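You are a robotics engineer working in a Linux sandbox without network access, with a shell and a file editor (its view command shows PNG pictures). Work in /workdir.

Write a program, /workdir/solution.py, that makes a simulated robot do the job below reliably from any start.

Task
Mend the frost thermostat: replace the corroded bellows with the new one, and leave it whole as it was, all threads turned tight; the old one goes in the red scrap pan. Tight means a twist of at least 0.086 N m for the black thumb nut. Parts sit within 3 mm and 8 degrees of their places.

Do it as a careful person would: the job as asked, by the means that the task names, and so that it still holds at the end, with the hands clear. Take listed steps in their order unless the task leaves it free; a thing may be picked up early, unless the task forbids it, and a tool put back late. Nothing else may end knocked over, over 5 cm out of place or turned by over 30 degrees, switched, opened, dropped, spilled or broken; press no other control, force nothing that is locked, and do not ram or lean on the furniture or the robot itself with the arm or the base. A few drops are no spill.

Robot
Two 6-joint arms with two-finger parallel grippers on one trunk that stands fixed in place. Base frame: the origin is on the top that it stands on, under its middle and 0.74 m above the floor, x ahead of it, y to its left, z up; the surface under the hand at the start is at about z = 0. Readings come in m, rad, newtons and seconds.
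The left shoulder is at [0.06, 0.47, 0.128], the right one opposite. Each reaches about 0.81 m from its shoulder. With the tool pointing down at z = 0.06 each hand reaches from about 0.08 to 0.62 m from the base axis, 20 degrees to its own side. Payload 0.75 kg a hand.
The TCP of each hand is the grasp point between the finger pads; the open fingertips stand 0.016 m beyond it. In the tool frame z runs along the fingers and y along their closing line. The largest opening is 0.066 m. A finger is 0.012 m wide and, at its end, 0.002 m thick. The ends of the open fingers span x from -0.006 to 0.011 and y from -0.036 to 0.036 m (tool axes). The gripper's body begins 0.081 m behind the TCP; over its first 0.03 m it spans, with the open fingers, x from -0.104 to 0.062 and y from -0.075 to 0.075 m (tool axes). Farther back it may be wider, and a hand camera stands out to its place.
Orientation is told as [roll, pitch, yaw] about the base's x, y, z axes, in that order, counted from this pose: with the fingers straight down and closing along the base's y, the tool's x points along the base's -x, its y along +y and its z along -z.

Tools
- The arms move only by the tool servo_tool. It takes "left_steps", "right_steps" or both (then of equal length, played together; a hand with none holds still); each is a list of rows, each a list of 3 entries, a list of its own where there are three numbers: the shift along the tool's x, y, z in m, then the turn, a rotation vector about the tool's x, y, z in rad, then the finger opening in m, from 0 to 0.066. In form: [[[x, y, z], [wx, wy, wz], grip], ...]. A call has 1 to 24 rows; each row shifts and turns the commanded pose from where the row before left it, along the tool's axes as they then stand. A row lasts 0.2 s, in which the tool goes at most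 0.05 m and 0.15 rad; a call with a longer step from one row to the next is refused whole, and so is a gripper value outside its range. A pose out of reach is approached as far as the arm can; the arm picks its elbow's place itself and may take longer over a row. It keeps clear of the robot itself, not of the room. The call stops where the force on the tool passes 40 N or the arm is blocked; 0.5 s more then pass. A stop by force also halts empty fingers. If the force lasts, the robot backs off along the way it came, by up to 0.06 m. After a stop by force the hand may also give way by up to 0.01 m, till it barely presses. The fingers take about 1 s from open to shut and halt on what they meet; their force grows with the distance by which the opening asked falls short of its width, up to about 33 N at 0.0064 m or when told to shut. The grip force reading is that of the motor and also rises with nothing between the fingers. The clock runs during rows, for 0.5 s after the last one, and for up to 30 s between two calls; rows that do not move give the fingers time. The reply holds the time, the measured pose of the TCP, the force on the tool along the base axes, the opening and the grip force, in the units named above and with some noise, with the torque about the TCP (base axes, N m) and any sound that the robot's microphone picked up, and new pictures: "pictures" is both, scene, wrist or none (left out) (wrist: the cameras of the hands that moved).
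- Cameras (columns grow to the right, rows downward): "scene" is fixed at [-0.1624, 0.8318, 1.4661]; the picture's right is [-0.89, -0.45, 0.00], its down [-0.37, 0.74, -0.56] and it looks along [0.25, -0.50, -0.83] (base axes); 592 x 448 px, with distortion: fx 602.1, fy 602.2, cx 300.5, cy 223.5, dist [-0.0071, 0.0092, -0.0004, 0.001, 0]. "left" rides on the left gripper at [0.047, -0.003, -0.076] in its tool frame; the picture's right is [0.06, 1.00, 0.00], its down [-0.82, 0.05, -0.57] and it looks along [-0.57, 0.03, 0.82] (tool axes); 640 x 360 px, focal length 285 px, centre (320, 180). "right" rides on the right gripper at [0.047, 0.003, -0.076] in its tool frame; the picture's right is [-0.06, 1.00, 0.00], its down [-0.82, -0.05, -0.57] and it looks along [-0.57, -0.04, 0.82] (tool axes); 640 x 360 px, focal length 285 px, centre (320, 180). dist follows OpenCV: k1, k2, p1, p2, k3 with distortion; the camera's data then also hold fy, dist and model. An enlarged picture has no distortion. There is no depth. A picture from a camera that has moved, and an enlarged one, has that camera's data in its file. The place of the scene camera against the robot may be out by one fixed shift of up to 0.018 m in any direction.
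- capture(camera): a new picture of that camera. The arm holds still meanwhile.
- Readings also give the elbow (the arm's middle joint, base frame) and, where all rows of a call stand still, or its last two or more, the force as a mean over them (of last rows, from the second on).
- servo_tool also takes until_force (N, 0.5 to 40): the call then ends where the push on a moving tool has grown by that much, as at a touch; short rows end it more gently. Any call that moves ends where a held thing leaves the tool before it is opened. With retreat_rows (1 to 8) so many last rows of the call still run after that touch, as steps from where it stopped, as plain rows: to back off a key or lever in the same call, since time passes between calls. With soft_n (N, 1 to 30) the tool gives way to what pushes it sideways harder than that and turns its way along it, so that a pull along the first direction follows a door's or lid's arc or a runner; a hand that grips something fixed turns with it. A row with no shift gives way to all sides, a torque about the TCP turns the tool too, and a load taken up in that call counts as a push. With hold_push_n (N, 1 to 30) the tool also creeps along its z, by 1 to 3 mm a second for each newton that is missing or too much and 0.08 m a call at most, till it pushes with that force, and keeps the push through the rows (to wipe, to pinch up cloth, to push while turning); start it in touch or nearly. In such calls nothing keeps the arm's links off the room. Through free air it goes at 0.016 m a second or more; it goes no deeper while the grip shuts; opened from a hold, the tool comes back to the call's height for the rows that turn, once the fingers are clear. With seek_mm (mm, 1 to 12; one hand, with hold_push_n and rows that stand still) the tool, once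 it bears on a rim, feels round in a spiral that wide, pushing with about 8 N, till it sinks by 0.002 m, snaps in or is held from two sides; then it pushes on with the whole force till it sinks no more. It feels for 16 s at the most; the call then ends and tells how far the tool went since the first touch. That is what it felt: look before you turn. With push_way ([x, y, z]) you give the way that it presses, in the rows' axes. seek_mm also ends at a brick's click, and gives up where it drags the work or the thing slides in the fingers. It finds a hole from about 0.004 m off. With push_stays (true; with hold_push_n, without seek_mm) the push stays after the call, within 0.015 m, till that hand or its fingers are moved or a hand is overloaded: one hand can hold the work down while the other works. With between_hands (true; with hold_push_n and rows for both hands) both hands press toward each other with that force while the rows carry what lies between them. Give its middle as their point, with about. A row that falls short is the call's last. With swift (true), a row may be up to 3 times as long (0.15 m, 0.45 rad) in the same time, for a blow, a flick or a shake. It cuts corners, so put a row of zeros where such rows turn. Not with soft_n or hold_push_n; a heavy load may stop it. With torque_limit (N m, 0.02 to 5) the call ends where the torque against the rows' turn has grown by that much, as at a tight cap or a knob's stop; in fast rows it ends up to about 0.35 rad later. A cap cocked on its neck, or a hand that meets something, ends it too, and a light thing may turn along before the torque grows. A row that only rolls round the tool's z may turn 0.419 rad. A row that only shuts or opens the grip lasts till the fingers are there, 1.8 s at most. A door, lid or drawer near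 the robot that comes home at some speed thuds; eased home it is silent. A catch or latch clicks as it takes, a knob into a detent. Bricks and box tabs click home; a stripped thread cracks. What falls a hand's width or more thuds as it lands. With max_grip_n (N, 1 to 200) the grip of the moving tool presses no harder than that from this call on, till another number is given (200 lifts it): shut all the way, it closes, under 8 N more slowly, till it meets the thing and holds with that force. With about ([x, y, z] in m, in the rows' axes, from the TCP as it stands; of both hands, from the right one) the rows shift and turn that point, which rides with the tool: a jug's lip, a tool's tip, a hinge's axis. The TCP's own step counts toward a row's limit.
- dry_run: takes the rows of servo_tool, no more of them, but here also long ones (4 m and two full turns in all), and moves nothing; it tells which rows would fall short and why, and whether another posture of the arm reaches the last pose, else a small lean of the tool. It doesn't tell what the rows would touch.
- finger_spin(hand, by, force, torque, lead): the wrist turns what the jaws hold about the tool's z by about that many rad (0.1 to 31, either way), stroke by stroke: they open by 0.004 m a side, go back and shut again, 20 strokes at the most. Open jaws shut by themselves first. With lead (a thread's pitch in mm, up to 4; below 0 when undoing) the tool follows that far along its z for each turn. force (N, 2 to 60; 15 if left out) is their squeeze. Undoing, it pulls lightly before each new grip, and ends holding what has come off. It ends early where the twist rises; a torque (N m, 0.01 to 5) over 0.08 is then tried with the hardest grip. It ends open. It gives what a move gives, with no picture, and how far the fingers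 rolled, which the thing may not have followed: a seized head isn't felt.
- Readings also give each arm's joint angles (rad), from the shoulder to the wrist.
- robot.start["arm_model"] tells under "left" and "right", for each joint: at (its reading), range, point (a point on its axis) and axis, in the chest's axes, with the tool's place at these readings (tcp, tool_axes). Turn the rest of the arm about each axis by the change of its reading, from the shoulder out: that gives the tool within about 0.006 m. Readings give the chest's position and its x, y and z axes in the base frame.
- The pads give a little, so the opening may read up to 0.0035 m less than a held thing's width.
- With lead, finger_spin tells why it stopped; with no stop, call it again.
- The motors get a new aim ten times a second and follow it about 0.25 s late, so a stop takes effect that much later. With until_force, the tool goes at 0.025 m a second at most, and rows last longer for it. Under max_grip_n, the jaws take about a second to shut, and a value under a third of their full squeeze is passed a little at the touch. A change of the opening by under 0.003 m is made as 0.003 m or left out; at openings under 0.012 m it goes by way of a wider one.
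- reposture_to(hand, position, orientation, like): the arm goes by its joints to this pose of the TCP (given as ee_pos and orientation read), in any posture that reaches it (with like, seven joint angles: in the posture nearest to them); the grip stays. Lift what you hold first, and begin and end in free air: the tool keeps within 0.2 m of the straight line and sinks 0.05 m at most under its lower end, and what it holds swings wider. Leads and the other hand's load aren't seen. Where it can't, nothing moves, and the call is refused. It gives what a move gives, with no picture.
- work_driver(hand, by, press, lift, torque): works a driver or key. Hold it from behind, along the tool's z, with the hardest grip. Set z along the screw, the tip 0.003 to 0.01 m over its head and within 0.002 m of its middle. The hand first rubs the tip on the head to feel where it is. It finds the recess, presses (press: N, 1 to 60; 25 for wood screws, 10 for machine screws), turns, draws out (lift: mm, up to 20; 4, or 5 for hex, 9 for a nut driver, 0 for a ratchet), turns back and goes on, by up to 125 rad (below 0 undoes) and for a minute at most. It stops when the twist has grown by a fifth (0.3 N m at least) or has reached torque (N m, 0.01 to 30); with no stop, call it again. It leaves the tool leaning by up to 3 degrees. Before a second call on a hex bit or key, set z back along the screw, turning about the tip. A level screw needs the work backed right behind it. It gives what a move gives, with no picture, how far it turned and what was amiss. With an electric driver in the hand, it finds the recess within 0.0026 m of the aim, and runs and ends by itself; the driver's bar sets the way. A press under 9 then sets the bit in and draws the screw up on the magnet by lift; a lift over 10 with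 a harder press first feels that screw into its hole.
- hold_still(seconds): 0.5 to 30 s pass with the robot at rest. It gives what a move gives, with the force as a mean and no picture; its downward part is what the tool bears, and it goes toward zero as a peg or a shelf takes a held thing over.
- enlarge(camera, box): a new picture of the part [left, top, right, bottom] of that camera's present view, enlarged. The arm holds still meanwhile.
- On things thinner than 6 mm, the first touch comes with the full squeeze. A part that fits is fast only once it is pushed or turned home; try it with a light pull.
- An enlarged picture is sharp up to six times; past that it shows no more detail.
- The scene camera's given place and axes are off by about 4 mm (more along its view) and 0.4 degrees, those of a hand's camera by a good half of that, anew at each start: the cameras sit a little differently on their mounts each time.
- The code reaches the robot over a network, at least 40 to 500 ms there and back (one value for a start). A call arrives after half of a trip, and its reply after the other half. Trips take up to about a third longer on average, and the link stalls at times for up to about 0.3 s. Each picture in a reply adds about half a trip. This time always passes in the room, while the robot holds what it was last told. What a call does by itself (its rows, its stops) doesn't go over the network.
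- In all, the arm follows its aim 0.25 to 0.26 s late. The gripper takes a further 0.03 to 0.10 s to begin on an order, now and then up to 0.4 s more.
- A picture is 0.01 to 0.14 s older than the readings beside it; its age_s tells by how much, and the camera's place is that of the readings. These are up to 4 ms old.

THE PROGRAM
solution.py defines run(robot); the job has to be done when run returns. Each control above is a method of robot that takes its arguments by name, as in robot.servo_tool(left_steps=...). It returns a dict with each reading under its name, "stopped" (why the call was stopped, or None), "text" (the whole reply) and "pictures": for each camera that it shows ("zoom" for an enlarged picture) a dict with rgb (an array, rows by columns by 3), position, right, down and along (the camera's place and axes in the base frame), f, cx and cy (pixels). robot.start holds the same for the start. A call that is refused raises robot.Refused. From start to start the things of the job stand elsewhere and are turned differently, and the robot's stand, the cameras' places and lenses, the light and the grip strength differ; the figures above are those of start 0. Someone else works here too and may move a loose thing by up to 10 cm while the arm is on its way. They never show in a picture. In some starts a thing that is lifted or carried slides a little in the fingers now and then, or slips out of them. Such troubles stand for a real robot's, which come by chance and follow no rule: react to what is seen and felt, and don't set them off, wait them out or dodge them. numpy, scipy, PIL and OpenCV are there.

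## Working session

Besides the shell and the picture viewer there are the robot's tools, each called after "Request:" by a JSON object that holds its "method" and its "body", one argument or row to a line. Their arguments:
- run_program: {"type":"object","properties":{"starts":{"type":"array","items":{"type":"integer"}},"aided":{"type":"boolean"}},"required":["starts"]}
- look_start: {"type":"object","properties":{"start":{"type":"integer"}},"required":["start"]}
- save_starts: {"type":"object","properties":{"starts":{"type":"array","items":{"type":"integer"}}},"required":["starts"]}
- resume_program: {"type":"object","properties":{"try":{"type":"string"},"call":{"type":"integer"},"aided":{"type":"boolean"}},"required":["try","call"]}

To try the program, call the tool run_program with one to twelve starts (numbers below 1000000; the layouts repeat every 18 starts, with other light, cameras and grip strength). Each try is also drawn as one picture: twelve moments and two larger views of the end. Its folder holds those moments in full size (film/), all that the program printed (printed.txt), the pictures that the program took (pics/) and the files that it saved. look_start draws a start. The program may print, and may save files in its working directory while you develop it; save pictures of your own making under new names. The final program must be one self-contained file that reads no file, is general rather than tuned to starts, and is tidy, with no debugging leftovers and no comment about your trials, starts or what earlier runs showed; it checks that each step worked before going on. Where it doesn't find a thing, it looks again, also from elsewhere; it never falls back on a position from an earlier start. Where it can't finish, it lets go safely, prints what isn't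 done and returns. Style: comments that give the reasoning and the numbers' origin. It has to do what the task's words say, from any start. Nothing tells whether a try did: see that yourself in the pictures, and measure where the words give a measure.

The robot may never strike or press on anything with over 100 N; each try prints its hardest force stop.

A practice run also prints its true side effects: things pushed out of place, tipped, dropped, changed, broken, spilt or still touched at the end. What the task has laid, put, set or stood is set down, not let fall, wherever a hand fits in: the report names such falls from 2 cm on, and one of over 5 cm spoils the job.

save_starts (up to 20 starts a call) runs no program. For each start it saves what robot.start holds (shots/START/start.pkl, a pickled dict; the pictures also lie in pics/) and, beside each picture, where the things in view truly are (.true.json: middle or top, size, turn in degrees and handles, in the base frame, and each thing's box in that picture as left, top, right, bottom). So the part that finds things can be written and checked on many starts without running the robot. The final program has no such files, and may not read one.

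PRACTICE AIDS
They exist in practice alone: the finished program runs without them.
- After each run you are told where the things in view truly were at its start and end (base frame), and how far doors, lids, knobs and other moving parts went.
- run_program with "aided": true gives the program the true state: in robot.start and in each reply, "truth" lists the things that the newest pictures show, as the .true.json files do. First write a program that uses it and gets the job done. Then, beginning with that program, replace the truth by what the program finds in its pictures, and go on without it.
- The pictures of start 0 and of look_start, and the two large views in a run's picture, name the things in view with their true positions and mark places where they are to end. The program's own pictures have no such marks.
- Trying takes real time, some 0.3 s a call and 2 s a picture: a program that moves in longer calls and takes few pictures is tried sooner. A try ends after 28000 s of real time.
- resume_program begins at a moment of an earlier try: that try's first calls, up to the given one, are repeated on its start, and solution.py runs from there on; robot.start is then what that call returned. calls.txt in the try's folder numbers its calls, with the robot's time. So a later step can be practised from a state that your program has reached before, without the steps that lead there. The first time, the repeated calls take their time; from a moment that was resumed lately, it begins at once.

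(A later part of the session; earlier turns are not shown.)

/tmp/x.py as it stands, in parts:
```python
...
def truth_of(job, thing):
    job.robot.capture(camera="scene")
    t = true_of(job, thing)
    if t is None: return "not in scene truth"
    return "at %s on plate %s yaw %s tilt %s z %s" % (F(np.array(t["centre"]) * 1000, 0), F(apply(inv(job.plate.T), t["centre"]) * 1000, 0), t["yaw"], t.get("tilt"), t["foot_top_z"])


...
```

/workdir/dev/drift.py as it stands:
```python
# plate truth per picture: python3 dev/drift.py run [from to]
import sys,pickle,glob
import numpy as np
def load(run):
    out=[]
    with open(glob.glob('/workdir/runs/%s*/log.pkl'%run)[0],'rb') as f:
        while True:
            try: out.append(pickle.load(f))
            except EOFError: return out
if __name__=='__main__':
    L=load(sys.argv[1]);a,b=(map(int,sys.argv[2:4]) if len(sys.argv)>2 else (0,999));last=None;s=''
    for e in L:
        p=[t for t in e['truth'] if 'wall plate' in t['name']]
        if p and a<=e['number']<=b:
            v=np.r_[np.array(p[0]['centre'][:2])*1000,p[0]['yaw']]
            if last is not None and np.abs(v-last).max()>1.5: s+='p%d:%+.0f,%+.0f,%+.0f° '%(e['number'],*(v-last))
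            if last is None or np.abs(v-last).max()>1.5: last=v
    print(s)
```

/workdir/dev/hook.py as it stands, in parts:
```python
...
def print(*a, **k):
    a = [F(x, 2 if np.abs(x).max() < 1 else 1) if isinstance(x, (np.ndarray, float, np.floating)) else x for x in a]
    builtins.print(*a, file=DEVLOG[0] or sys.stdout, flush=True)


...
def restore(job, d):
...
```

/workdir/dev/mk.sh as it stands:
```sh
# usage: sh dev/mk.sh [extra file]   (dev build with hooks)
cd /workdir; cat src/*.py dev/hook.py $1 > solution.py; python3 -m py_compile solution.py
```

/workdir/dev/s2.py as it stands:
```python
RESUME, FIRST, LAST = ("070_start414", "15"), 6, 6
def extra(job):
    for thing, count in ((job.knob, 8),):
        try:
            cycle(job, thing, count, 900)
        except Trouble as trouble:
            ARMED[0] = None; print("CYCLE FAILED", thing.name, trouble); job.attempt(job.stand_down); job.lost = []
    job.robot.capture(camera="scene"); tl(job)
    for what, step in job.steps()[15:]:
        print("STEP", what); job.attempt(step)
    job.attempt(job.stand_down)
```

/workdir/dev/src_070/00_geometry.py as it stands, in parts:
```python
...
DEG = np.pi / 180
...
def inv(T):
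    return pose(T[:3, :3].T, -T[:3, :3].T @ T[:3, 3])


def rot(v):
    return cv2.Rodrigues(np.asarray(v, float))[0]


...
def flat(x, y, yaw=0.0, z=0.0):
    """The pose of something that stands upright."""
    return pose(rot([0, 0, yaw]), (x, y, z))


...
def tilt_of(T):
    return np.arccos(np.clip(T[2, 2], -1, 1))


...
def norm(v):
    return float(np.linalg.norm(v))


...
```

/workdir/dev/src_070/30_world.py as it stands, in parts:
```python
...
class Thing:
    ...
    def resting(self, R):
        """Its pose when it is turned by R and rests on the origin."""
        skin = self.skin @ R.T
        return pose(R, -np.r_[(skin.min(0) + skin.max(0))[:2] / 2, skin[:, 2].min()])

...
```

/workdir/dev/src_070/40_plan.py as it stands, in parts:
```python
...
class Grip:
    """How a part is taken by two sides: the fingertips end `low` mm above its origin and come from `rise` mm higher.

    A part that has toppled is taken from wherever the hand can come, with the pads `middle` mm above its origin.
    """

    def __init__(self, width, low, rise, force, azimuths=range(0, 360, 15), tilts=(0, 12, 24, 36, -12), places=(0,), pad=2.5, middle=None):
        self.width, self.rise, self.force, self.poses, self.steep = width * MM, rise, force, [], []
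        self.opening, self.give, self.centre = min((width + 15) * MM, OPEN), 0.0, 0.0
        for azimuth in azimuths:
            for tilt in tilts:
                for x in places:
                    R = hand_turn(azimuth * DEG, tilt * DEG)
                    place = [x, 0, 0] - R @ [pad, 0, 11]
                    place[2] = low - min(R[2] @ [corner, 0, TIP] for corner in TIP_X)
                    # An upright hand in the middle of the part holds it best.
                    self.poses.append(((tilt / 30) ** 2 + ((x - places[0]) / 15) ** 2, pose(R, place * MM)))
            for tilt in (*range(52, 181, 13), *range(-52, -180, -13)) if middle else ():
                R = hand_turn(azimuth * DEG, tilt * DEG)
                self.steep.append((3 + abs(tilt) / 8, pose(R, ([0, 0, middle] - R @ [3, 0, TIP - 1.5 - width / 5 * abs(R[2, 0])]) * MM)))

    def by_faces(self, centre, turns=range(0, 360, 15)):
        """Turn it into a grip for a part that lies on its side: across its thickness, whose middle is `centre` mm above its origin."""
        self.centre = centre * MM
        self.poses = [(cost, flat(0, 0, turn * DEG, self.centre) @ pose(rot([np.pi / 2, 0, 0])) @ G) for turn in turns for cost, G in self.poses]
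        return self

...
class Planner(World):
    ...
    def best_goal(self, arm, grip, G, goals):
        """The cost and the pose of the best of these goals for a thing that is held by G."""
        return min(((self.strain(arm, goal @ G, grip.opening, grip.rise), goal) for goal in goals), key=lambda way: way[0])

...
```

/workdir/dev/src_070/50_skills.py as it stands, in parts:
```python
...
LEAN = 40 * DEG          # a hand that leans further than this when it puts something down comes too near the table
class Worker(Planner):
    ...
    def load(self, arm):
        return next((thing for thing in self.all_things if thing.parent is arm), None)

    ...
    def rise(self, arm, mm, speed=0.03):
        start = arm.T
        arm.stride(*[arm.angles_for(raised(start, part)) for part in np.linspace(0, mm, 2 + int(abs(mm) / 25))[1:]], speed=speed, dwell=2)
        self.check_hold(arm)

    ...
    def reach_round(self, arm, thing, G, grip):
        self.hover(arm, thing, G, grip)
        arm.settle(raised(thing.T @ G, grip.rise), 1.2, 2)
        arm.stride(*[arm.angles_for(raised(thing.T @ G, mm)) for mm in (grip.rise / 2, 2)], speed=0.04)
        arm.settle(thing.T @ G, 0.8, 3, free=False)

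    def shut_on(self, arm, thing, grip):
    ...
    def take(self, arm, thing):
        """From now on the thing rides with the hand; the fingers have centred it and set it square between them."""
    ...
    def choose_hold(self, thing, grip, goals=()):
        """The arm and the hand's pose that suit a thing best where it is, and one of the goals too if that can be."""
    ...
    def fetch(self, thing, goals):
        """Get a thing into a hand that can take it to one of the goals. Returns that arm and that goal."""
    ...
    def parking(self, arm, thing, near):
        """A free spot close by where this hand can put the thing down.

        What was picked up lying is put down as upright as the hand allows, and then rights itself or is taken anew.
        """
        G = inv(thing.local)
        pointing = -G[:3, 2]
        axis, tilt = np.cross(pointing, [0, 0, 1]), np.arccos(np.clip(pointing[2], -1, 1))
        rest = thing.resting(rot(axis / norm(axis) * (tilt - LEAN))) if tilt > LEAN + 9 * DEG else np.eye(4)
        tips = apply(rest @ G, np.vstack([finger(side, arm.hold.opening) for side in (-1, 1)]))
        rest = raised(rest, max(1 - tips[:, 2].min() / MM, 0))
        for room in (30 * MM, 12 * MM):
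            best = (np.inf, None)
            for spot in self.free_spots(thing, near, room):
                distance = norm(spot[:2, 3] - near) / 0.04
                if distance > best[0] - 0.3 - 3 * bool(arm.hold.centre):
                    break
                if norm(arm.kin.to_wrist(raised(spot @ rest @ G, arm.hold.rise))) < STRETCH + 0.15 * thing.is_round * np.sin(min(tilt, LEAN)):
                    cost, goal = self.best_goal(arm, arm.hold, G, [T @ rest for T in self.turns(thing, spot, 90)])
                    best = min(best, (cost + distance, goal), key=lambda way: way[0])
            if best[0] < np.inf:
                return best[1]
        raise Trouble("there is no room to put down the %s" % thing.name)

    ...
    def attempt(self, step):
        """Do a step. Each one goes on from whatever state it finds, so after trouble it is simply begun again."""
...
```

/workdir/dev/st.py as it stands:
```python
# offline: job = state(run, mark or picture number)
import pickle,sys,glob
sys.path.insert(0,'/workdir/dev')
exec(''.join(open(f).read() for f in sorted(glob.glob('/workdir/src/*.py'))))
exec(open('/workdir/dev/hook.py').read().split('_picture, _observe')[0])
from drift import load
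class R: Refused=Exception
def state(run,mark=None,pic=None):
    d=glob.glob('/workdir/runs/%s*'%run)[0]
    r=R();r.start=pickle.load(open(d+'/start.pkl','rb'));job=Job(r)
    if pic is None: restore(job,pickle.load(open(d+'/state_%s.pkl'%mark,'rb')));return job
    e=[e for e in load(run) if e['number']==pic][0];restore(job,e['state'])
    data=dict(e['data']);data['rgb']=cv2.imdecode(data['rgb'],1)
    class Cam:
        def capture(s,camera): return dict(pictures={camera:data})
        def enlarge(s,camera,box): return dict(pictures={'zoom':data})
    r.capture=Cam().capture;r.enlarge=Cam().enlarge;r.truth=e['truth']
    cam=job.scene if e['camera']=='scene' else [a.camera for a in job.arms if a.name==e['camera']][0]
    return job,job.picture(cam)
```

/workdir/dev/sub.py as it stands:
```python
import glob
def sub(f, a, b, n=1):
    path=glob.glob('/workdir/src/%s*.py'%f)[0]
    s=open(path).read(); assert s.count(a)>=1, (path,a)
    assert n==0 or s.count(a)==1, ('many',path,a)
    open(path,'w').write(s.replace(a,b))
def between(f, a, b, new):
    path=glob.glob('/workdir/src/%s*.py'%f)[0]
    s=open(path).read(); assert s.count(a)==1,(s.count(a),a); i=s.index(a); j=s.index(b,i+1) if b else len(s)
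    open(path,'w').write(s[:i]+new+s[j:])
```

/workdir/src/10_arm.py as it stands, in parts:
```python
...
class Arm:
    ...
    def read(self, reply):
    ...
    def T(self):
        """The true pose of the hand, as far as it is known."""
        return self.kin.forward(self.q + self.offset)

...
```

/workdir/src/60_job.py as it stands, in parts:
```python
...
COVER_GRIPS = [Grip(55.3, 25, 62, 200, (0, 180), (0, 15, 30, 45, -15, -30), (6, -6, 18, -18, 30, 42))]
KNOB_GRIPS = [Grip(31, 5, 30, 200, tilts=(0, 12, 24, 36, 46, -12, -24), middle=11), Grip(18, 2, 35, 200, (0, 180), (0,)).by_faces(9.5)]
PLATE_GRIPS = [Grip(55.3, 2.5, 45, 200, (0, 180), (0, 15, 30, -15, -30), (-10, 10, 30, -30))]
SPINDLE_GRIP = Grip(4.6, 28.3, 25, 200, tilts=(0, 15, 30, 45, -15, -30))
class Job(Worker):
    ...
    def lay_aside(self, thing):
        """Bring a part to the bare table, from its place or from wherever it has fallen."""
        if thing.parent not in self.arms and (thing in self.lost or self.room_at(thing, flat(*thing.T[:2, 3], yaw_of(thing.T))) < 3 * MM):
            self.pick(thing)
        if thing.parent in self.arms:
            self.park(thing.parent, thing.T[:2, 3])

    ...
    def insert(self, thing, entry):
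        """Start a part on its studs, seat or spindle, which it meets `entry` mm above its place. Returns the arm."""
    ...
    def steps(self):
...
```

Request:
{"method": "resume_program", "body": {
  "try": "070_start414",
  "call": 719,
  "aided": true
}}

```text
start 414: the program ran to its end; ended at 1927 s after 277 calls; force stops 0; side effects: none; picture: runs/072_start414/film.png
truly, at the start (base frame, m): thermostat wall plate middle [0.13, 0.006, 0.025], turned -73.0 degrees; new bellows middle [0.194, 0.198, 0.015], turned -117.0 degrees; vented cover middle [0.13, 0.006, 0.034], turned -73.0 degrees; temperature knob middle [0.132, -0.002, 0.067], turned -73.0 degrees; red scrap pan top [0.18, -0.158, 0.004], turned 83.0 degrees; leaflet middle [0.571, 0.02, 0.133], turned -109.0 degrees; scrap pan middle [0.18, -0.158, 0.015], turned 83.0 degrees; spares tray middle [0.194, 0.198, 0.012], turned -117.0 degrees
truly, at the end (base frame, m): thermostat wall plate middle [0.123, -0.008, 0.025], turned -79.0 degrees; vented cover middle [0.123, -0.008, 0.034], turned -79.0 degrees; temperature knob middle [0.125, -0.016, 0.067], turned -79.0 degrees; corroded bellows middle [0.182, -0.163, 0.015], turned -126.0 degrees; red scrap pan top [0.182, -0.164, 0.004], turned 85.0 degrees; spares tray middle [0.194, 0.198, 0.012], turned -117.0 degrees; scrap pan middle [0.182, -0.164, 0.015], turned 85.0 degrees
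```

```bash
cd /workdir; grep -E "DROP|CYCLE|heard|Error|TROUBLE|END|insert|shut|truth" runs/072_start414/dev.txt | cut -c1-190
```

```text
   shut knob 0.0310
   [735] servo_tool None | heard: thud
   DROP knob from -6.3,37.4,89.4 -> at 194,33,10 on plate -29,84,10 yaw -147.0 tilt 0 z [0.0, 0.019]
   TROUBLE something has slipped from the left hand
   shut knob 0.0306
CYCLE knob 0 in tries 1  real 85
   DROP knob from -3.8,59.5,89.3 -> at 275,-21,10 on plate 40,153,10 yaw -96.0 tilt 180 z [0.0, 0.019]
   TROUBLE something has slipped from the right hand
CYCLE knob 0 out tries 1  real 28
   shut knob 0.0425
   TROUBLE the knob is not where it was
   shut knob 0.0421
   TROUBLE the knob is not where it was
   shut knob 0.0421
   TROUBLE the knob is not where it was
   shut knob 0.0403
   TROUBLE the knob is not where it was
   shut knob 0.0405
   TROUBLE the knob is not where it was
   shut knob 0.0403
   TROUBLE the knob is not where it was
   shut knob 0.0401
   TROUBLE the knob is not where it was
   shut knob 0.0400
   TROUBLE the knob is not where it was
CYCLE FAILED knob the knob is not where it was
   truth [('plate', [123, -9, 25], -79.0, 0), ('bridge', [125, -17, 50], -79.0, 0), ('cover', [123, -9, 34], -79.0, 0), ('knob', [275, -20, 10], -106.0, 180), ('bellows', [182, -163, 15], -1
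   shut knob 0.0403
   TROUBLE the knob is not where it was
   shut knob 0.0403
   TROUBLE the knob is not where it was
   shut knob 0.0401
   TROUBLE the knob is not where it was
   shut knob 0.0401
   TROUBLE the knob is not where it was
   shut knob 0.0182
   TROUBLE the knob is not where it was
   TROUBLE the right arm cannot reach that far
   shut knob 0.0301
   shut knob 0.0310
   insert -0.41,0.72,0.64 0.3,3.1,0.1 F 0.9,-4.9,7.3
   [992] servo_tool None | heard: snap
   press 26 -1.6 -0.3,-3.0,27.7 heard: snap
END calls 996 pictures 65 real 728
```

```bash
cd /workdir; cat > /tmp/k.py <<'EOF'
exec(open('/workdir/dev/st.py').read())
import builtins,os
for d in sorted(glob.glob('/workdir/runs/0[5-7]*')):
    run=os.path.basename(d)
    try: L=load(run)
    except Exception: continue
    seen=[]
    for e in L:
        for t in e['truth']:
            if 'nut' in t['name'] and t.get('tilt',0)>30:
                s=(round(t['tilt']/30)*30,round(t['centre'][2]*100))
                if s not in seen: seen.append(s)
    if seen: builtins.print(run,seen)
EOF
python3 /tmp/k.py; awk '/^STEP 1[12]/,/^STEP 13/' runs/070_start418/dev.txt | grep -vE "^  p|come_down" | head -70 | cut -c1-150
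```

```text
054_start104 [(90, 1), (90, 3), (90, 4)]
059_start119 [(90, 2)]
059_start122 [(90, 1)]
060_start122 [(90, 1)]
070_start418 [(90, 1), (90, 3), (30, 3)]
STEP 11 screw on one nut real 1904
   hover 0.19,0.61,0.41 -0.30,-0.05,0.02 -0.0,-1.9,0.4,0.0,-0.6,-0.1
   shut thumb nut 0.0139
   insert 0.1,-0.3,4.7 -0.13,-0.19,-0.05 F 0.8,-1.2,8.3
   stroke 5.63 5.2,-5.7,8.9 0.06,0.11,0.05 0.6,0.1,20.2 0.0139 strayed -2.4,3.6 0.21
   shut thumb nut 0.0139
   stroke 4.75 -2.3,2.4,7.5 -0.03,-0.07,0.01 -0.6,0.1,20.6 0.0139 strayed -2.0,3.2 0.40
   shut thumb nut 0.0139
   stroke 3.87 2.6,-3.6,14.7 0.32,0.30,0.08 -0.2,0.1,19.8 0.0139 strayed -3.1,3.8 -0.20
   shut thumb nut 0.0139
   stroke 3.00 -2.3,1.7,11.1 0.41,0.10,-0.02 0.0,0.2,20.1 0.0139 strayed -2.8,3.8 -0.14
   shut thumb nut 0.0139
   stroke 2.13 -1.3,1.2,11.2 0.23,-0.02,0.02 0.1,0.1,19.6 0.0139 strayed -2.9,3.6 -0.66
   shut thumb nut 0.0139
   stroke 1.25 -1.6,1.3,10.4 -0.13,0.07,0.04 0.3,0.0,20.0 0.0139 strayed -1.3,3.4 -0.26
   shut thumb nut 0.0139
   stroke 0.38 -6.6,8.0,8.9 -0.24,-0.34,0.03 0.1,0.1,19.9 0.0139 strayed -1.4,3.2 -0.36
   shut thumb nut 0.0139
   stroke 0.27 0.8,1.3,17.4 -0.03,0.05,0.04 -0.4,0.1,20.3 0.0139 strayed -0.7,3.1 -0.16
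   stroke 0.16 -3.5,4.5,13.4 -0.34,-0.30,0.03 -0.4,-0.1,20.1 0.0139 strayed -0.5,2.7 0.25
   stroke 0.06 0.7,-0.1,16.0 -0.28,-0.19,0.11 -0.3,-0.1,20.2 0.0139 strayed -0.8,2.8 0.09
   [553] servo_tool stopped in row 4 (left hand): the torque grew by the amount asked; the commanded pose is now the measured one | stopped in row 4 (
   stroke 0.04 3.5,-3.1,4.7 0.24,0.16,-0.08 -0.5,-0.1,20.4 0.0139 strayed -1.1,3.0 -0.47
   [556] servo_tool stopped in row 5 (left hand): the torque grew by the amount asked; the commanded pose is now the measured one | stopped in row 5 (
   stroke 0.03 2.8,-3.1,3.8 0.26,0.13,-0.13 -0.5,-0.1,20.3 0.0139 strayed -0.8,3.1 -0.96
MARK 12 call 560 t 1042.0
STEP 12 screw on the other nut real 2418
   [561] reposture_to None | 
   [563] reposture_to None | 
   hover 1.2,-0.8,8.8 0.31,-0.64,-0.15 -0.17,-0.91,-0.82,0.13,0.31,0.19
   hover -1.4,1.9,4.1 0.48,-0.18,0.06 0.0,-1.3,-0.7,0.3,0.3,0.2
   shut thumb nut 0.0139
     lower -> 0.34,0.97,-0.09 -0.30,-0.19,0.01 F -2.9,-4.6,8.0
     rank thumb nut 0.74 0.62 b0.10 t0 346,2,0 | 0.40 0.30 b0.10 t0 306,76,43 | 0.35 0.28 b0.03 t29 395,99,7 8
     rank thumb nut 0.86 0.66 b0.10 t0 348,1,0 1
     rank thumb nut 0.63 0.53 b0.08 t90 350,-2,7 | 0.62 0.53 b0.06 t90 342,4,7 | 0.59 0.50 b0.08 t0 346,0,-0 51
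     rank thumb nut 0.77 0.67 b0.10 t0 345,1,0 | 0.76 0.64 b0.10 t0 349,-1,-0 | 0.53 0.43 b0.06 t76 273,103,6 160
     rank thumb nut 0.77 0.67 b0.10 t0 345,1,0 | 0.75 0.64 b0.10 t0 348,-0,-0 | 0.50 0.41 b0.06 t105 273,103,9 8
     rank thumb nut 0.86 0.65 b0.10 t0 346,1,0 2
     rank thumb nut 0.76 0.59 b0.15 t90 349,-4,7 | 0.75 0.57 b0.15 t90 352,-2,7 | 0.73 0.57 b0.13 t90 344,3,7 98
     rank thumb nut 0.81 0.69 b0.10 t0 349,2,0 | 0.76 0.59 b0.15 t90 349,-4,7 | 0.72 0.56 b0.14 t90 347,6,7 8
     rank thumb nut 1.32 0.91 b0.15 t90 352,-2,7 | 1.28 0.91 b0.13 t90 343,2,7 | 1.04 0.75 b0.14 t90 344,4,7 8
   hover 2.4,4.6,12.1 -0.28,-0.57,-0.12 -0.6,-0.9,-1.0,-0.1,0.5,-0.7
   hover -5.7,-0.2,6.0 -1.0,-0.3,-0.1 -0.3,-1.9,-0.1,0.0,-0.3,-0.3
   hover -0.3,1.1,1.3 -0.06,0.06,-0.02 -0.4,-2.0,0.1,0.1,-0.2,-0.5
   shut thumb nut 0.0139
     lower -> 0.3,1.4,2.0 0.28,0.21,-0.10 F 3.7,-1.5,16.5
     rank thumb nut 0.88 0.78 b0.10 t0 265,209,0 | 0.43 0.38 b0.05 t90 176,133,12 | 0.40 0.30 b0.10 t0 305,76,43 94
     rank thumb nut 0.86 0.76 b0.10 t0 265,209,0 | 0.46 0.40 b0.05 t90 178,132,12 | 0.40 0.30 b0.10 t0 305,76,43 8
     rank thumb nut 1.46 0.94 b0.10 t0 265,209,0 1
   hover -0.9,-1.3,0.5 0.19,0.10,-0.61 -0.15,-0.88,-0.62,0.14,0.41,-0.02
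   shut thumb nut 0.0139
   insert 0.5,1.5,7.5 0.10,0.13,-0.18 F 2.4,-5.3,15.4
   insert -1.3,0.2,4.1 0.10,0.25,-0.24 F 1.2,-1.6,8.9
   stroke 5.56 -0.5,-0.9,8.6 0.04,-0.05,0.03 -0.1,-0.1,20.7 0.0139 strayed -0.4,2.0 -0.33
   shut thumb nut 0.0139
   stroke 4.68 5.0,-8.8,16.2 0.31,0.23,0.06 0.1,-0.2,20.3 0.0139 strayed -1.0,1.3 -0.39
   shut thumb nut 0.0139
   stroke 3.81 2.5,-3.8,12.9 0.29,0.21,0.05 -0.4,-0.2,19.9 0.0139 strayed -0.4,1.6 -0.84
   shut thumb nut 0.0139
   stroke 2.94 -2.2,2.0,10.6 0.08,-0.03,0.02 0.2,-0.0,19.3 0.0139 strayed -0.9,1.9 -0.84
   shut thumb nut 0.0139
   stroke 2.07 0.2,-1.0,12.6 0.30,0.22,0.04 0.5,0.0,19.0 0.0139 strayed -2.3,3.1 -0.84
   shut thumb nut 0.0139
   stroke 1.19 -2.4,4.8,6.5 -0.26,-0.27,0.02 -0.2,0.0,19.4 0.0139 strayed -3.0,4.2 -0.52
   shut thumb nut 0.0139
   stroke 0.35 -5.9,8.4,6.8 -0.32,-0.18,0.05 -0.4,0.1,20.0 0.0139 strayed -3.9,5.1 0.05
   shut thumb nut 0.0139
   stroke 0.24 -4.4,5.7,15.7 -0.16,-0.22,0.02 -0.1,-0.3,19.5 0.0139 strayed -4.2,5.3 0.54
   stroke 0.14 3.7,-7.4,19.6 0.18,0.28,0.04 0.2,-0.6,19.1 0.0139 strayed -3.3,5.1 -0.65
```

```bash
cd /workdir; cat > /tmp/e.py <<'EOF'
import sys; sys.path.insert(0,'/workdir/dev')
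from sub import *
sub('40','''    A part that has toppled is taken from wherever the hand can come, with the pads `middle` mm above its origin.
''','''    A part that has toppled is also taken at the `steep` angles to its axis, with the pads `middle` mm above its origin.
''')
sub('40','''places=(0,), pad=2.5, middle=None):''','''places=(0,), pad=2.5,
                 middle=None, steep=range(52, 183, 13)):''')
sub('40','''for tilt in (*range(52, 181, 13), *range(-52, -180, -13)) if middle else ():''','''for tilt in np.outer(steep, [1, -1]).ravel() if middle else ():''')
sub('60','''KNOB_GRIPS = [Grip(31, 5, 30, 200, tilts=(0, 12, 24, 36, 46, -12, -24), middle=11), Grip(18, 2, 35, 200, (0, 180), (0,)).by_faces(9.5)]
''','''KNOB_GRIPS = [Grip(31, 5, 30, 200, tilts=(0, 12, 24, 36, 46, -12, -24), middle=11, steep=(52, 65, 78)),
              Grip(18, 2, 35, 200, (0, 180), (0,)).by_faces(9.5),
              Grip(41.3, 0, 30, 200, tilts=(), middle=3, steep=range(108, 181, 12))]      # from below, by its skirt
''')
EOF
python3 /tmp/e.py; (echo SEED=1; cat dev/stress.py dev/s2.py) > /tmp/x.py; sh dev/mk.sh /tmp/x.py
```

```text
(no output)
```

Request:
{"method": "resume_program", "body": {
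  "try": "070_start414",
  "call": 719,
  "aided": true
}}

```text
start 414: the program ran to its end; ended at 4388 s after 1297 calls; force stops 0; side effects: none; picture: runs/073_start414/film.png
truly, at the start (base frame, m): thermostat wall plate middle [0.13, 0.006, 0.025], turned -73.0 degrees; new bellows middle [0.194, 0.198, 0.015], turned -117.0 degrees; vented cover middle [0.13, 0.006, 0.034], turned -73.0 degrees; temperature knob middle [0.132, -0.002, 0.067], turned -73.0 degrees; red scrap pan top [0.18, -0.158, 0.004], turned 83.0 degrees; leaflet middle [0.571, 0.02, 0.133], turned -109.0 degrees; scrap pan middle [0.18, -0.158, 0.015], turned 83.0 degrees; spares tray middle [0.194, 0.198, 0.012], turned -117.0 degrees
truly, at the end (base frame, m): thermostat wall plate middle [0.106, -0.015, 0.025], turned -76.0 degrees; switch bridge middle [0.109, -0.023, 0.05], turned -76.0 degrees; vented cover middle [0.106, -0.015, 0.034], turned -76.0 degrees; temperature knob middle [0.15, 0.019, 0.01], turned -17.0 degrees; corroded bellows middle [0.182, -0.163, 0.015], turned -126.0 degrees; red scrap pan top [0.182, -0.164, 0.004], turned 85.0 degrees; spares tray middle [0.194, 0.198, 0.012], turned -117.0 degrees; scrap pan middle [0.182, -0.164, 0.015], turned 85.0 degrees; leaflet middle [0.571, 0.02, 0.133], turned -109.0 degrees
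EXC <run_path>.Trouble: no hand can take the knob to its place
```

```bash
cd /workdir; grep -E "DROP|CYCLE|heard|Error|TROUBLE|END|insert|shut|truth|lower" runs/073_start414/dev.txt | cut -c1-190
```

```text
   shut knob 0.0310
   [735] servo_tool None | heard: thud
   DROP knob from -5.4,35.3,89.0 -> at 169,16,10 on plate -17,56,10 yaw 180.0 tilt 0 z [0.0, 0.019]
   TROUBLE something has slipped from the left hand
   shut knob 0.0301
CYCLE knob 0 in tries 1  real 122
   DROP knob from -6.9,79.5,86.3 -> at 248,36,10 on plate -21,138,10 yaw 100.0 tilt 0 z [0.0, 0.019]
   TROUBLE something has slipped from the left hand
CYCLE knob 0 out tries 1  real 23
   TROUBLE the knob is not where it was
   shut knob 0.0306
   DROP knob from -19.9,129.9,81.8 -> at 218,82,10 on plate -72,118,10 yaw 103.0 tilt 0 z [0.0, 0.019]
   TROUBLE something has slipped from the left hand
   TROUBLE the knob is not where it was
   shut knob 0.0306
CYCLE knob 1 in tries 3  real 125
   DROP knob from 6.2,2.0,82.4 -> at 125,-20,74 on plate 10,6,74 yaw -17.0 tilt 20 z [0.056, 0.092]
   TROUBLE something has slipped from the left hand
   shut knob 0.0308
     lower -> 0.2,-1.0,-1.3 -0.35,0.03,-0.37 F 1.9,5.1,8.6
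CYCLE knob 1 out tries 1  real 91
   shut knob 0.0304
   DROP knob from 3.4,39.4,90.0 -> at 186,-6,10 on plate 10,70,10 yaw -162.0 tilt 0 z [0.0, 0.019]
   TROUBLE something has slipped from the left hand
   TROUBLE the knob is not where it was
   shut knob 0.0301
CYCLE knob 2 in tries 2  real 123
   DROP knob from 6.3,6.0,88.9 -> at 122,-20,68 on plate 8,5,68 yaw 73.0 tilt 0 z [0.059, 0.078]
   TROUBLE something has slipped from the right hand
   shut knob 0.0301
     lower -> 0.4,-2.2,-1.1 0.3,0.2,55.5 F 2.1,6.6,13.5
CYCLE knob 2 out tries 1  real 58
   shut knob 0.0308
   [889] servo_tool None | heard: thud
   DROP knob from -2.4,51.5,88.8 -> at 231,-59,10 on plate 70,102,10 yaw -128.0 tilt 180 z [0.0, 0.019]
   TROUBLE something has slipped from the right hand
   shut knob 0.0425
     lower -> 0.7,1.4,0.8 -0.78,-0.29,0.28 F 2.6,0.2,6.9
   shut knob 0.0427
     lower -> -0.71,-0.81,-0.67 -0.20,-0.20,-0.17 F 3.5,-5.1,10.7
   shut knob 0.0427
     lower -> -0.71,0.33,-0.42 -0.24,-0.12,0.54 F 7.6,-8.6,13.9
   shut knob 0.0396
     lower -> -0.3,0.9,-1.0 -0.22,0.20,0.14 F 3.6,-4.8,9.9
   TROUBLE no hand can take the knob to its place
   shut knob 0.0425
     lower -> -1.0,-0.6,-1.0 -0.35,-0.19,0.05 F 6.8,-8.5,13.6
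   shut knob 0.0394
     lower -> -0.5,0.3,-1.2 -0.30,-0.11,0.56 F 10.6,-15.2,14.5
   shut knob 0.0394
     lower -> -1.0,0.8,-0.9 -0.15,-0.23,0.17 F 5.0,-6.5,12.5
   shut knob 0.0407
     lower -> 1.6,0.6,-0.5 -0.16,0.04,-0.01 F 0.5,0.9,7.7
   TROUBLE no hand can take the knob to its place
   shut knob 0.0396
     lower -> -0.2,-0.1,-1.7 0.47,0.27,0.60 F 1.9,-2.6,4.3
   shut knob 0.0000
   TROUBLE the knob is not where it was
   shut knob 0.0416
     lower -> 0.16,0.12,-0.66 -0.12,-0.09,0.08 F 3.7,-3.8,8.5
   shut knob 0.0427
     lower -> -2.0,0.6,-1.2 -0.08,-0.26,0.39 F 4.5,-4.0,12.7
   shut knob 0.0409
     lower -> -0.1,1.1,0.7 -0.25,-0.01,0.48 F -1.8,5.3,7.9
   shut knob 0.0407
     lower -> 1.2,-0.9,0.4 -0.02,0.09,0.28 F 2.9,-1.9,6.9
   TROUBLE no hand can take the knob to its place
   shut knob 0.0427
     lower -> 0.1,0.5,-2.0 -0.63,-0.34,0.31 F 6.3,-6.3,11.2
   shut knob 0.0403
     lower -> 0.88,-0.73,0.33 -0.25,0.21,0.29 F 3.4,-3.5,8.3
   shut knob 0.0149
   TROUBLE the knob is not where it was
   shut knob 0.0425
     lower -> -1.2,-0.3,-0.5 0.04,-0.51,-0.19 F 3.2,-2.7,10.6
   shut knob 0.0401
     lower -> 1.2,0.3,-0.7 0.05,0.06,0.25 F 3.9,-5.2,9.2
   shut knob 0.0425
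     lower -> -0.8,0.6,-1.4 -0.41,-0.34,0.30 F 9.5,-9.6,15.1
   shut knob 0.0416
     lower -> 0.6,-1.3,0.1 -0.26,-0.07,0.16 F 1.3,-1.6,6.0
   TROUBLE no hand can take the knob to its place
   shut knob 0.0425
     lower -> -1.3,-1.6,1.2 0.51,-0.29,-0.13 F 0.5,1.7,9.0
   shut knob 0.0428
     lower -> -0.60,0.47,-0.29 -0.06,-0.02,0.17 F -0.7,4.3,8.1
   shut knob 0.0427
     lower -> 0.19,0.51,-0.29 0.19,-0.03,0.46 F -1.3,3.7,9.7
   shut knob 0.0425
     lower -> -0.32,0.05,-0.12 0.03,-0.08,0.47 F 2.7,-3.2,9.7
   TROUBLE no hand can take the knob to its place
CYCLE FAILED knob no hand can take the knob to its place
   truth [('plate', [107, -15, 25], -76.0, 0), ('bridge', [109, -23, 50], -77.0, 0), ('cover', [107, -15, 34], -76.0, 0), ('knob', [156, 25, 10], 173.0, 180), ('bellows', [182, -163, 15], -1
   shut knob 0.0427
     lower -> 0.2,1.1,0.1 -0.36,-0.24,0.34 F 5.1,-5.7,10.3
   shut knob 0.0427
     lower -> -0.1,0.9,-1.0 -0.08,0.19,0.80 F 2.0,-2.8,5.6
   shut knob 0.0412
     lower -> 0.92,-0.26,-0.32 0.04,0.18,0.22 F 3.0,-3.1,8.4
   shut knob 0.0428
     lower -> -0.6,1.3,2.1 -0.46,-0.57,-0.01 F 0.4,1.9,11.2
   TROUBLE no hand can take the knob to its place
   shut knob 0.0428
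     lower -> 0.71,0.79,-0.34 -0.11,-0.00,0.48 F 3.4,-5.7,10.9
   shut knob 0.0419
     lower -> -0.24,0.08,-0.50 -0.29,-0.15,0.29 F 5.0,-8.1,11.5
   shut knob 0.0427
     lower -> -1.2,0.1,-1.0 -0.26,0.06,0.19 F 5.8,-8.4,13.6
   shut knob 0.0400
     lower -> 1.5,0.2,-1.1 -0.40,-0.26,0.29 F 0.4,2.6,8.6
   TROUBLE no hand can take the knob to its place
   shut knob 0.0427
     lower -> -2.2,-1.4,1.6 0.83,-0.02,0.42 F -0.4,1.7,10.0
   shut knob 0.0394
     lower -> 1.4,0.5,-0.4 0.08,0.09,0.35 F 3.4,-5.4,10.0
   shut knob 0.0425
     lower -> 0.5,1.2,-0.9 -0.18,0.23,0.52 F 2.1,-2.2,6.0
   shut knob 0.0427
     lower -> -0.0,-1.4,0.8 0.41,0.48,0.41 F 2.5,1.2,10.1
   TROUBLE no hand can take the knob to its place
   shut knob 0.0407
     lower -> 1.3,-0.3,-0.9 -0.10,0.28,-0.02 F 1.9,-2.0,7.7
   shut knob 0.0394
     lower -> 1.1,-1.2,0.7 -0.04,-0.30,-0.21 F -4.4,9.7,7.4
   shut knob 0.0394
     lower -> 0.2,0.3,-1.0 -0.31,-0.23,0.52 F 8.8,-13.9,12.7
   shut knob 0.0427
     lower -> -0.40,-0.86,0.96 0.47,0.12,0.40 F 0.2,2.1,10.1
   TROUBLE no hand can take the knob to its place
   shut knob 0.0416
     lower -> 1.2,-0.9,0.3 -0.08,-0.11,-0.37 F 2.8,0.4,7.3
   shut knob 0.0000
   TROUBLE the knob is not where it was
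   shut knob 0.0419
     lower -> 0.81,-0.08,-0.17 -0.03,-0.24,0.26 F 0.1,1.7,9.0
   shut knob 0.0000
   TROUBLE the knob is not where it was
   shut knob 0.0421
     lower -> 0.27,-0.22,0.14 0.02,-0.39,0.12 F 2.7,-4.9,9.5
   shut knob 0.0407
     lower -> 1.6,-0.1,-0.3 -0.04,-0.20,0.42 F 8.1,-10.8,10.2
   shut knob 0.0394
     lower -> 1.9,0.2,0.0 -0.18,-0.05,0.13 F 1.0,-1.8,7.6
   shut knob 0.0394
     lower -> 1.1,-0.4,-0.6 -0.03,0.09,-0.01 F 1.2,-1.4,9.3
   TROUBLE no hand can take the knob to its place
   shut knob 0.0394
     lower -> 0.68,0.17,-0.98 0.09,0.04,0.24 F 5.1,-7.7,10.0
   shut knob 0.0394
     lower -> 1.2,0.2,-1.3 -0.35,-0.23,0.19 F 9.7,-15.6,13.4
   shut knob 0.0396
     lower -> -3.2,0.9,0.1 -0.00,-0.34,0.45 F 3.0,-1.6,13.8
   shut knob 0.0428
     lower -> 0.53,-0.14,0.05 -0.33,-0.09,0.07 F -2.3,4.9,8.8
   TROUBLE no hand can take the knob to its place
    arm = self.insert(thing, entry)
  File "solution.py", line 2027, in insert
END calls 2016 pictures 379 real 3780
```

```bash
cd /workdir; cat > /tmp/k.py <<'EOF'
exec(open('/workdir/dev/st.py').read())
import builtins,os
L=load('073_start414'); d='/workdir/runs/073_start414'
r=R();r.start=pickle.load(open(d+'/start.pkl','rb'));job=Job(r)
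for e in L:
    if not 885<e['call']<1100: continue
    restore(job,e['state'])
    t=[t for t in e['truth'] if 'knob' in t['name']]
    k=job.knob
    builtins.print(e['number'],e['call'],e['camera'],'held' if k.parent in job.arms else '    ','est tilt %.0f'%(tilt_of(k.T)/DEG),'true',t and (t[0]['tilt'],t[0]['centre']), 'hand tilt',[round(180-tilt_of(a.T)/DEG) for a in job.arms], 'rel %.0f'%(180-tilt_of(k.local)/DEG) if k.parent in job.arms else '')
EOF
python3 /tmp/k.py | head -60
```

```text
43 894 right      est tilt 0 true (180, [0.231, -0.059, 0.01]) hand tilt [14, 1] 
44 895 right      est tilt 111 true (180, [0.231, -0.059, 0.01]) hand tilt [14, 1] 
45 899 left      est tilt 180 true (180, [0.231, -0.059, 0.01]) hand tilt [48, 12] 
46 901 left      est tilt 180 true (180, [0.231, -0.059, 0.01]) hand tilt [48, 12] 
47 903 left      est tilt 180 true (180, [0.231, -0.059, 0.01]) hand tilt [48, 12] 
48 914 left held est tilt 92 true (92, [0.193, 0.007, 0.039]) hand tilt [40, 12] rel 132
49 918 left      est tilt 0 true (180, [0.176, -0.022, 0.01]) hand tilt [41, 12] 
50 919 left      est tilt 111 true (180, [0.176, -0.022, 0.01]) hand tilt [41, 12] 
51 921 left      est tilt 0 true (180, [0.176, -0.022, 0.01]) hand tilt [0, 12] 
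52 922 left      est tilt 111 true (180, [0.176, -0.022, 0.01]) hand tilt [0, 12] 
53 924 left      est tilt 180 true (180, [0.176, -0.022, 0.01]) hand tilt [48, 13] 
54 935 left held est tilt 92 true (92, [0.194, 0.011, 0.042]) hand tilt [40, 13] rel 132
55 939 left      est tilt 0 true (180, [0.163, 0.025, 0.01]) hand tilt [41, 13] 
56 941 left      est tilt 0 true (180, [0.163, 0.025, 0.01]) hand tilt [0, 13] 
57 942 left      est tilt 151 true (180, [0.163, 0.025, 0.01]) hand tilt [0, 13] 
58 944 left      est tilt 178 true (180, [0.163, 0.025, 0.01]) hand tilt [46, 13] 
59 946 left      est tilt 175 true (180, [0.163, 0.025, 0.01]) hand tilt [52, 13] 
60 956 left held est tilt 92 true (88, [0.192, 0.011, 0.041]) hand tilt [40, 13] rel 132
61 960 left      est tilt 0 true (180, [0.162, 0.019, 0.01]) hand tilt [40, 13] 
62 962 left      est tilt 0 true (180, [0.162, 0.019, 0.01]) hand tilt [0, 13] 
63 963 left      est tilt 150 true (180, [0.162, 0.019, 0.01]) hand tilt [0, 13] 
64 965 left      est tilt 178 true (180, [0.162, 0.019, 0.01]) hand tilt [46, 13] 
65 967 left      est tilt 177 true (180, [0.162, 0.019, 0.01]) hand tilt [49, 13] 
66 974 left held est tilt 92 true (91, [0.191, 0.012, 0.038]) hand tilt [40, 13] rel 132
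67 978 left      est tilt 0 true (180, [0.163, 0.015, 0.01]) hand tilt [39, 13] 
68 980 left      est tilt 0 true (180, [0.163, 0.015, 0.01]) hand tilt [0, 13] 
69 981 left      est tilt 153 true (180, [0.163, 0.015, 0.01]) hand tilt [0, 13] 
70 985 right      est tilt 178 true (180, [0.163, 0.015, 0.01]) hand tilt [14, 1] 
71 987 right      est tilt 178 true (180, [0.163, 0.015, 0.01]) hand tilt [13, 1] 
72 990 left      est tilt 178 true (180, [0.163, 0.015, 0.01]) hand tilt [1, 11] 
73 992 left      est tilt 178 true (180, [0.163, 0.015, 0.01]) hand tilt [0, 11] 
74 995 right      est tilt 178 true (180, [0.163, 0.015, 0.01]) hand tilt [13, 1] 
75 998 left      est tilt 178 true (180, [0.163, 0.015, 0.01]) hand tilt [49, 12] 
76 1000 left      est tilt 175 true (180, [0.163, 0.015, 0.01]) hand tilt [52, 12] 
77 1007 left held est tilt 92 true (89, [0.188, 0.024, 0.041]) hand tilt [40, 12] rel 132
78 1011 left      est tilt 0 true (180, [0.157, 0.033, 0.01]) hand tilt [40, 12] 
79 1013 left      est tilt 0 true (180, [0.157, 0.033, 0.01]) hand tilt [0, 12] 
80 1014 left      est tilt 152 true (180, [0.157, 0.033, 0.01]) hand tilt [0, 12] 
81 1016 left      est tilt 175 true (180, [0.157, 0.033, 0.01]) hand tilt [44, 12] 
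82 1025 left held est tilt 92 true (95, [0.19, 0.011, 0.038]) hand tilt [40, 12] rel 132
83 1029 left      est tilt 0 true (180, [0.162, 0.019, 0.01]) hand tilt [40, 12] 
84 1031 left      est tilt 0 true (180, [0.162, 0.019, 0.01]) hand tilt [0, 12] 
85 1032 left      est tilt 152 true (180, [0.162, 0.019, 0.01]) hand tilt [0, 12] 
86 1034 left      est tilt 178 true (180, [0.162, 0.019, 0.01]) hand tilt [46, 12] 
87 1036 left      est tilt 176 true (180, [0.162, 0.019, 0.01]) hand tilt [49, 12] 
88 1044 left held est tilt 92 true (90, [0.189, 0.011, 0.038]) hand tilt [40, 12] rel 132
89 1048 left      est tilt 0 true (180, [0.164, 0.015, 0.01]) hand tilt [40, 13] 
90 1050 left      est tilt 0 true (180, [0.164, 0.015, 0.01]) hand tilt [0, 13] 
91 1051 left      est tilt 154 true (180, [0.164, 0.015, 0.01]) hand tilt [0, 13] 
92 1053 left      est tilt 180 true (180, [0.164, 0.015, 0.01]) hand tilt [48, 13] 
93 1062 left held est tilt 92 true (92, [0.192, 0.01, 0.041]) hand tilt [40, 13] rel 132
94 1066 left      est tilt 0 true (180, [0.159, 0.024, 0.01]) hand tilt [40, 13] 
95 1068 left      est tilt 0 true (180, [0.159, 0.024, 0.01]) hand tilt [0, 13] 
96 1069 left      est tilt 146 true (180, [0.159, 0.024, 0.01]) hand tilt [0, 13] 
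97 1073 right      est tilt 180 true (180, [0.159, 0.024, 0.01]) hand tilt [14, 1] 
98 1075 right      est tilt 180 true (180, [0.159, 0.024, 0.01]) hand tilt [14, 0] 
99 1078 left      est tilt 180 true (180, [0.159, 0.024, 0.01]) hand tilt [1, 11] 
100 1080 left      est tilt 180 true (180, [0.159, 0.024, 0.01]) hand tilt [0, 12] 
101 1083 right      est tilt 180 true (180, [0.159, 0.024, 0.01]) hand tilt [13, 0] 
102 1086 left      est tilt 180 true (180, [0.159, 0.024, 0.01]) hand tilt [49, 12] 
```

```bash
cd /workdir; cat > /tmp/e.py <<'EOF'
import sys; sys.path.insert(0,'/workdir/dev')
from sub import *
sub('50','''        What was picked up lying is put down as upright as the hand allows, and then rights itself or is taken anew.
''','''        What was picked up lying is put down as upright as the hand allows, and then rights itself. If it leans too
        far for that, it would tumble back: it is laid on its side instead, to be taken anew.
''')
sub('50','''        rest = thing.resting(rot(axis / norm(axis) * (tilt - LEAN))) if tilt > LEAN + 9 * DEG else np.eye(4)
''','''        lean = tilt - LEAN if tilt - LEAN < 70 * DEG else max(tilt - LEAN, tilt_of(thing.rests[1]))
        rest = thing.resting(rot(axis / norm(axis) * lean)) if lean > 9 * DEG else np.eye(4)
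''')
EOF
python3 /tmp/e.py; cat > dev/s3.py <<'EOF'
RESUME, FIRST, LAST = ("070_start414", "15"), 6, 6
def flip(job, thing, grip, angle):
    arm, G = job.choose_hold(thing, grip)
    job.reach_round(arm, thing, G, grip); job.shut_on(arm, thing, grip); job.take(arm, thing); job.rise(arm, 20)
    G = inv(thing.local); axis = np.cross(-G[:3, 2], [0, 0, 1])
    rest = thing.resting(rot(axis / norm(axis) * angle * DEG))
    cost, goal = job.best_goal(arm, arm.hold, G, [flat(*thing.T[:2, 3], t * DEG) @ rest for t in range(0, 360, 15)])
    job.set_down(arm, goal)
    print("FLIPPED", cost, truth_of(job, thing), tilt_of(thing.T) / DEG)
def extra(job):
    _set = Job.set_down
    def set_down(self, arm, goal, floor=0.0):
        thing = self.load(arm); _set(self, arm, goal, floor)
        print("   SET", tilt_of(goal) / DEG, "->", truth_of(self, thing), "est", tilt_of(thing.T) / DEG)
        if self.robot.n > 719 + 330: raise KeyError("enough")
    Job.set_down = set_down
    for i in range(2):
        flip(job, job.knob, Grip(31, 7, 30, 200, tilts=(47,)), 94)
        job.attempt(lambda: job.fetch(job.knob, [job.plate.T @ job.knob.home]))
        job.lay_aside(job.knob)
    for what, step in job.steps()[15:]:
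        print("STEP", what); job.attempt(step)
    job.attempt(job.stand_down)
EOF
(echo SEED=1; cat dev/stress.py dev/s3.py) > /tmp/x.py; sh dev/mk.sh /tmp/x.py
```

```text
(no output)
```

Request:
{"method": "resume_program", "body": {
  "try": "070_start414",
  "call": 719,
  "aided": true
}}

```text
start 414: the program ran to its end; ended at 1865 s after 214 calls; force stops 0; side effects: none; picture: runs/074_start414/film.png
truly, at the start (base frame, m): thermostat wall plate middle [0.13, 0.006, 0.025], turned -73.0 degrees; new bellows middle [0.194, 0.198, 0.015], turned -117.0 degrees; vented cover middle [0.13, 0.006, 0.034], turned -73.0 degrees; temperature knob middle [0.132, -0.002, 0.067], turned -73.0 degrees; red scrap pan top [0.18, -0.158, 0.004], turned 83.0 degrees; leaflet middle [0.571, 0.02, 0.133], turned -109.0 degrees; scrap pan middle [0.18, -0.158, 0.015], turned 83.0 degrees; spares tray middle [0.194, 0.198, 0.012], turned -117.0 degrees
truly, at the end (base frame, m): thermostat wall plate middle [0.111, -0.022, 0.025], turned -19.0 degrees; switch bridge middle [0.118, -0.025, 0.05], turned -20.0 degrees; vented cover middle [0.111, -0.022, 0.034], turned -19.0 degrees; temperature knob middle [0.118, -0.025, 0.067], turned -21.0 degrees; corroded bellows middle [0.182, -0.163, 0.015], turned -126.0 degrees; red scrap pan top [0.182, -0.164, 0.004], turned 85.0 degrees; spares tray middle [0.194, 0.198, 0.012], turned -117.0 degrees; scrap pan middle [0.182, -0.164, 0.015], turned 85.0 degrees
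```

```bash
cd /workdir; grep -E "DROP|FLIP|SET|CYCLE|heard|Error|TROUBLE|END|insert|shut|truth|dial" runs/074_start414/dev.txt | cut -c1-190
```

```text
   dial 0 0.70 -0.18 943
   shut knob 0.0308
   dial 2 0.57 -0.12 2059
   SET 94.0 -> at 206,36,18 on plate -30,97,18 yaw 84.0 tilt 114 z [-0.015, 0.05] est 111.1
FLIPPED 0.35 at 206,36,18 on plate -30,97,18 yaw 84.0 tilt 114 z [-0.015, 0.05] 111.1
   TROUBLE the knob is not where it was
   TROUBLE the knob is not where it was
   dial -180 0.00 0.00 56
   dial -180 0.00 0.00 57
   shut knob 0.0308
   dial -16 0.45 0.42 643
   SET 24.9 -> at 204,13,10 on plate -8,91,10 yaw -151.0 tilt 0 z [0.0, 0.019] est 0.20
   dial 54 0.78 0.59 2077
   dial 1 0.84 0.59 2072
   shut knob 0.0308
   dial 0 0.82 0.53 1267
   dial 0 0.84 0.60 2066
   SET 0.00 -> at 204,13,10 on plate -7,91,10 yaw -151.0 tilt 0 z [0.0, 0.019] est 0.02
   dial 0 0.70 0.53 1168
   shut knob 0.0308
   dial 2 0.59 0.50 1944
   SET 94.0 -> at 210,9,18 on plate -3,96,18 yaw 99.0 tilt 114 z [-0.015, 0.05] est 111.1
FLIPPED 0.30 at 210,9,18 on plate -3,96,18 yaw 99.0 tilt 114 z [-0.015, 0.05] 111.1
   dial -180 0.00 0.00 58
   shut knob 0.0310
   dial 112 0.53 0.51 646
   TROUBLE something is in the way of the knob
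   dial -1 0.16 0.11 2144
   SET 24.9 -> at 196,26,17 on plate -22,85,17 yaw -134.0 tilt 111 z [-0.011, 0.046] est 111.0
   dial -180 0.00 0.00 63
   shut knob 0.0182
   dial -99 0.27 0.24 1260
   SET 50.0 -> at 201,12,10 on plate -8,88,10 yaw -159.0 tilt 0 z [0.0, 0.019] est 180.0
   TROUBLE the knob is not where it was
   dial -159 0.71 0.53 2051
   dial 0 0.89 0.58 2048
   shut knob 0.0301
   dial 0 0.87 0.54 1243
   dial 0 0.88 0.58 2042
   SET 0.00 -> at 199,12,10 on plate -8,86,10 yaw 20.0 tilt 0 z [0.0, 0.019] est 0.02
   dial 0 0.85 0.60 2038
   shut knob 0.0306
   dial 1 0.81 0.55 1281
   TROUBLE the thermostat is not where it was
   dial 0 0.82 0.55 1277
   dial 0 0.82 0.57 1272
   dial 0 0.81 0.56 1271
   dial -2 0.68 0.53 1283
   insert 0.5,-0.2,3.8 0.0,0.2,-1.8 F 1.1,-3.8,4.2
   [929] servo_tool None | heard: snap
   press 21 -2.0 0.6,-10.0,26.7 heard: snap
END calls 933 pictures 55 real 688
```

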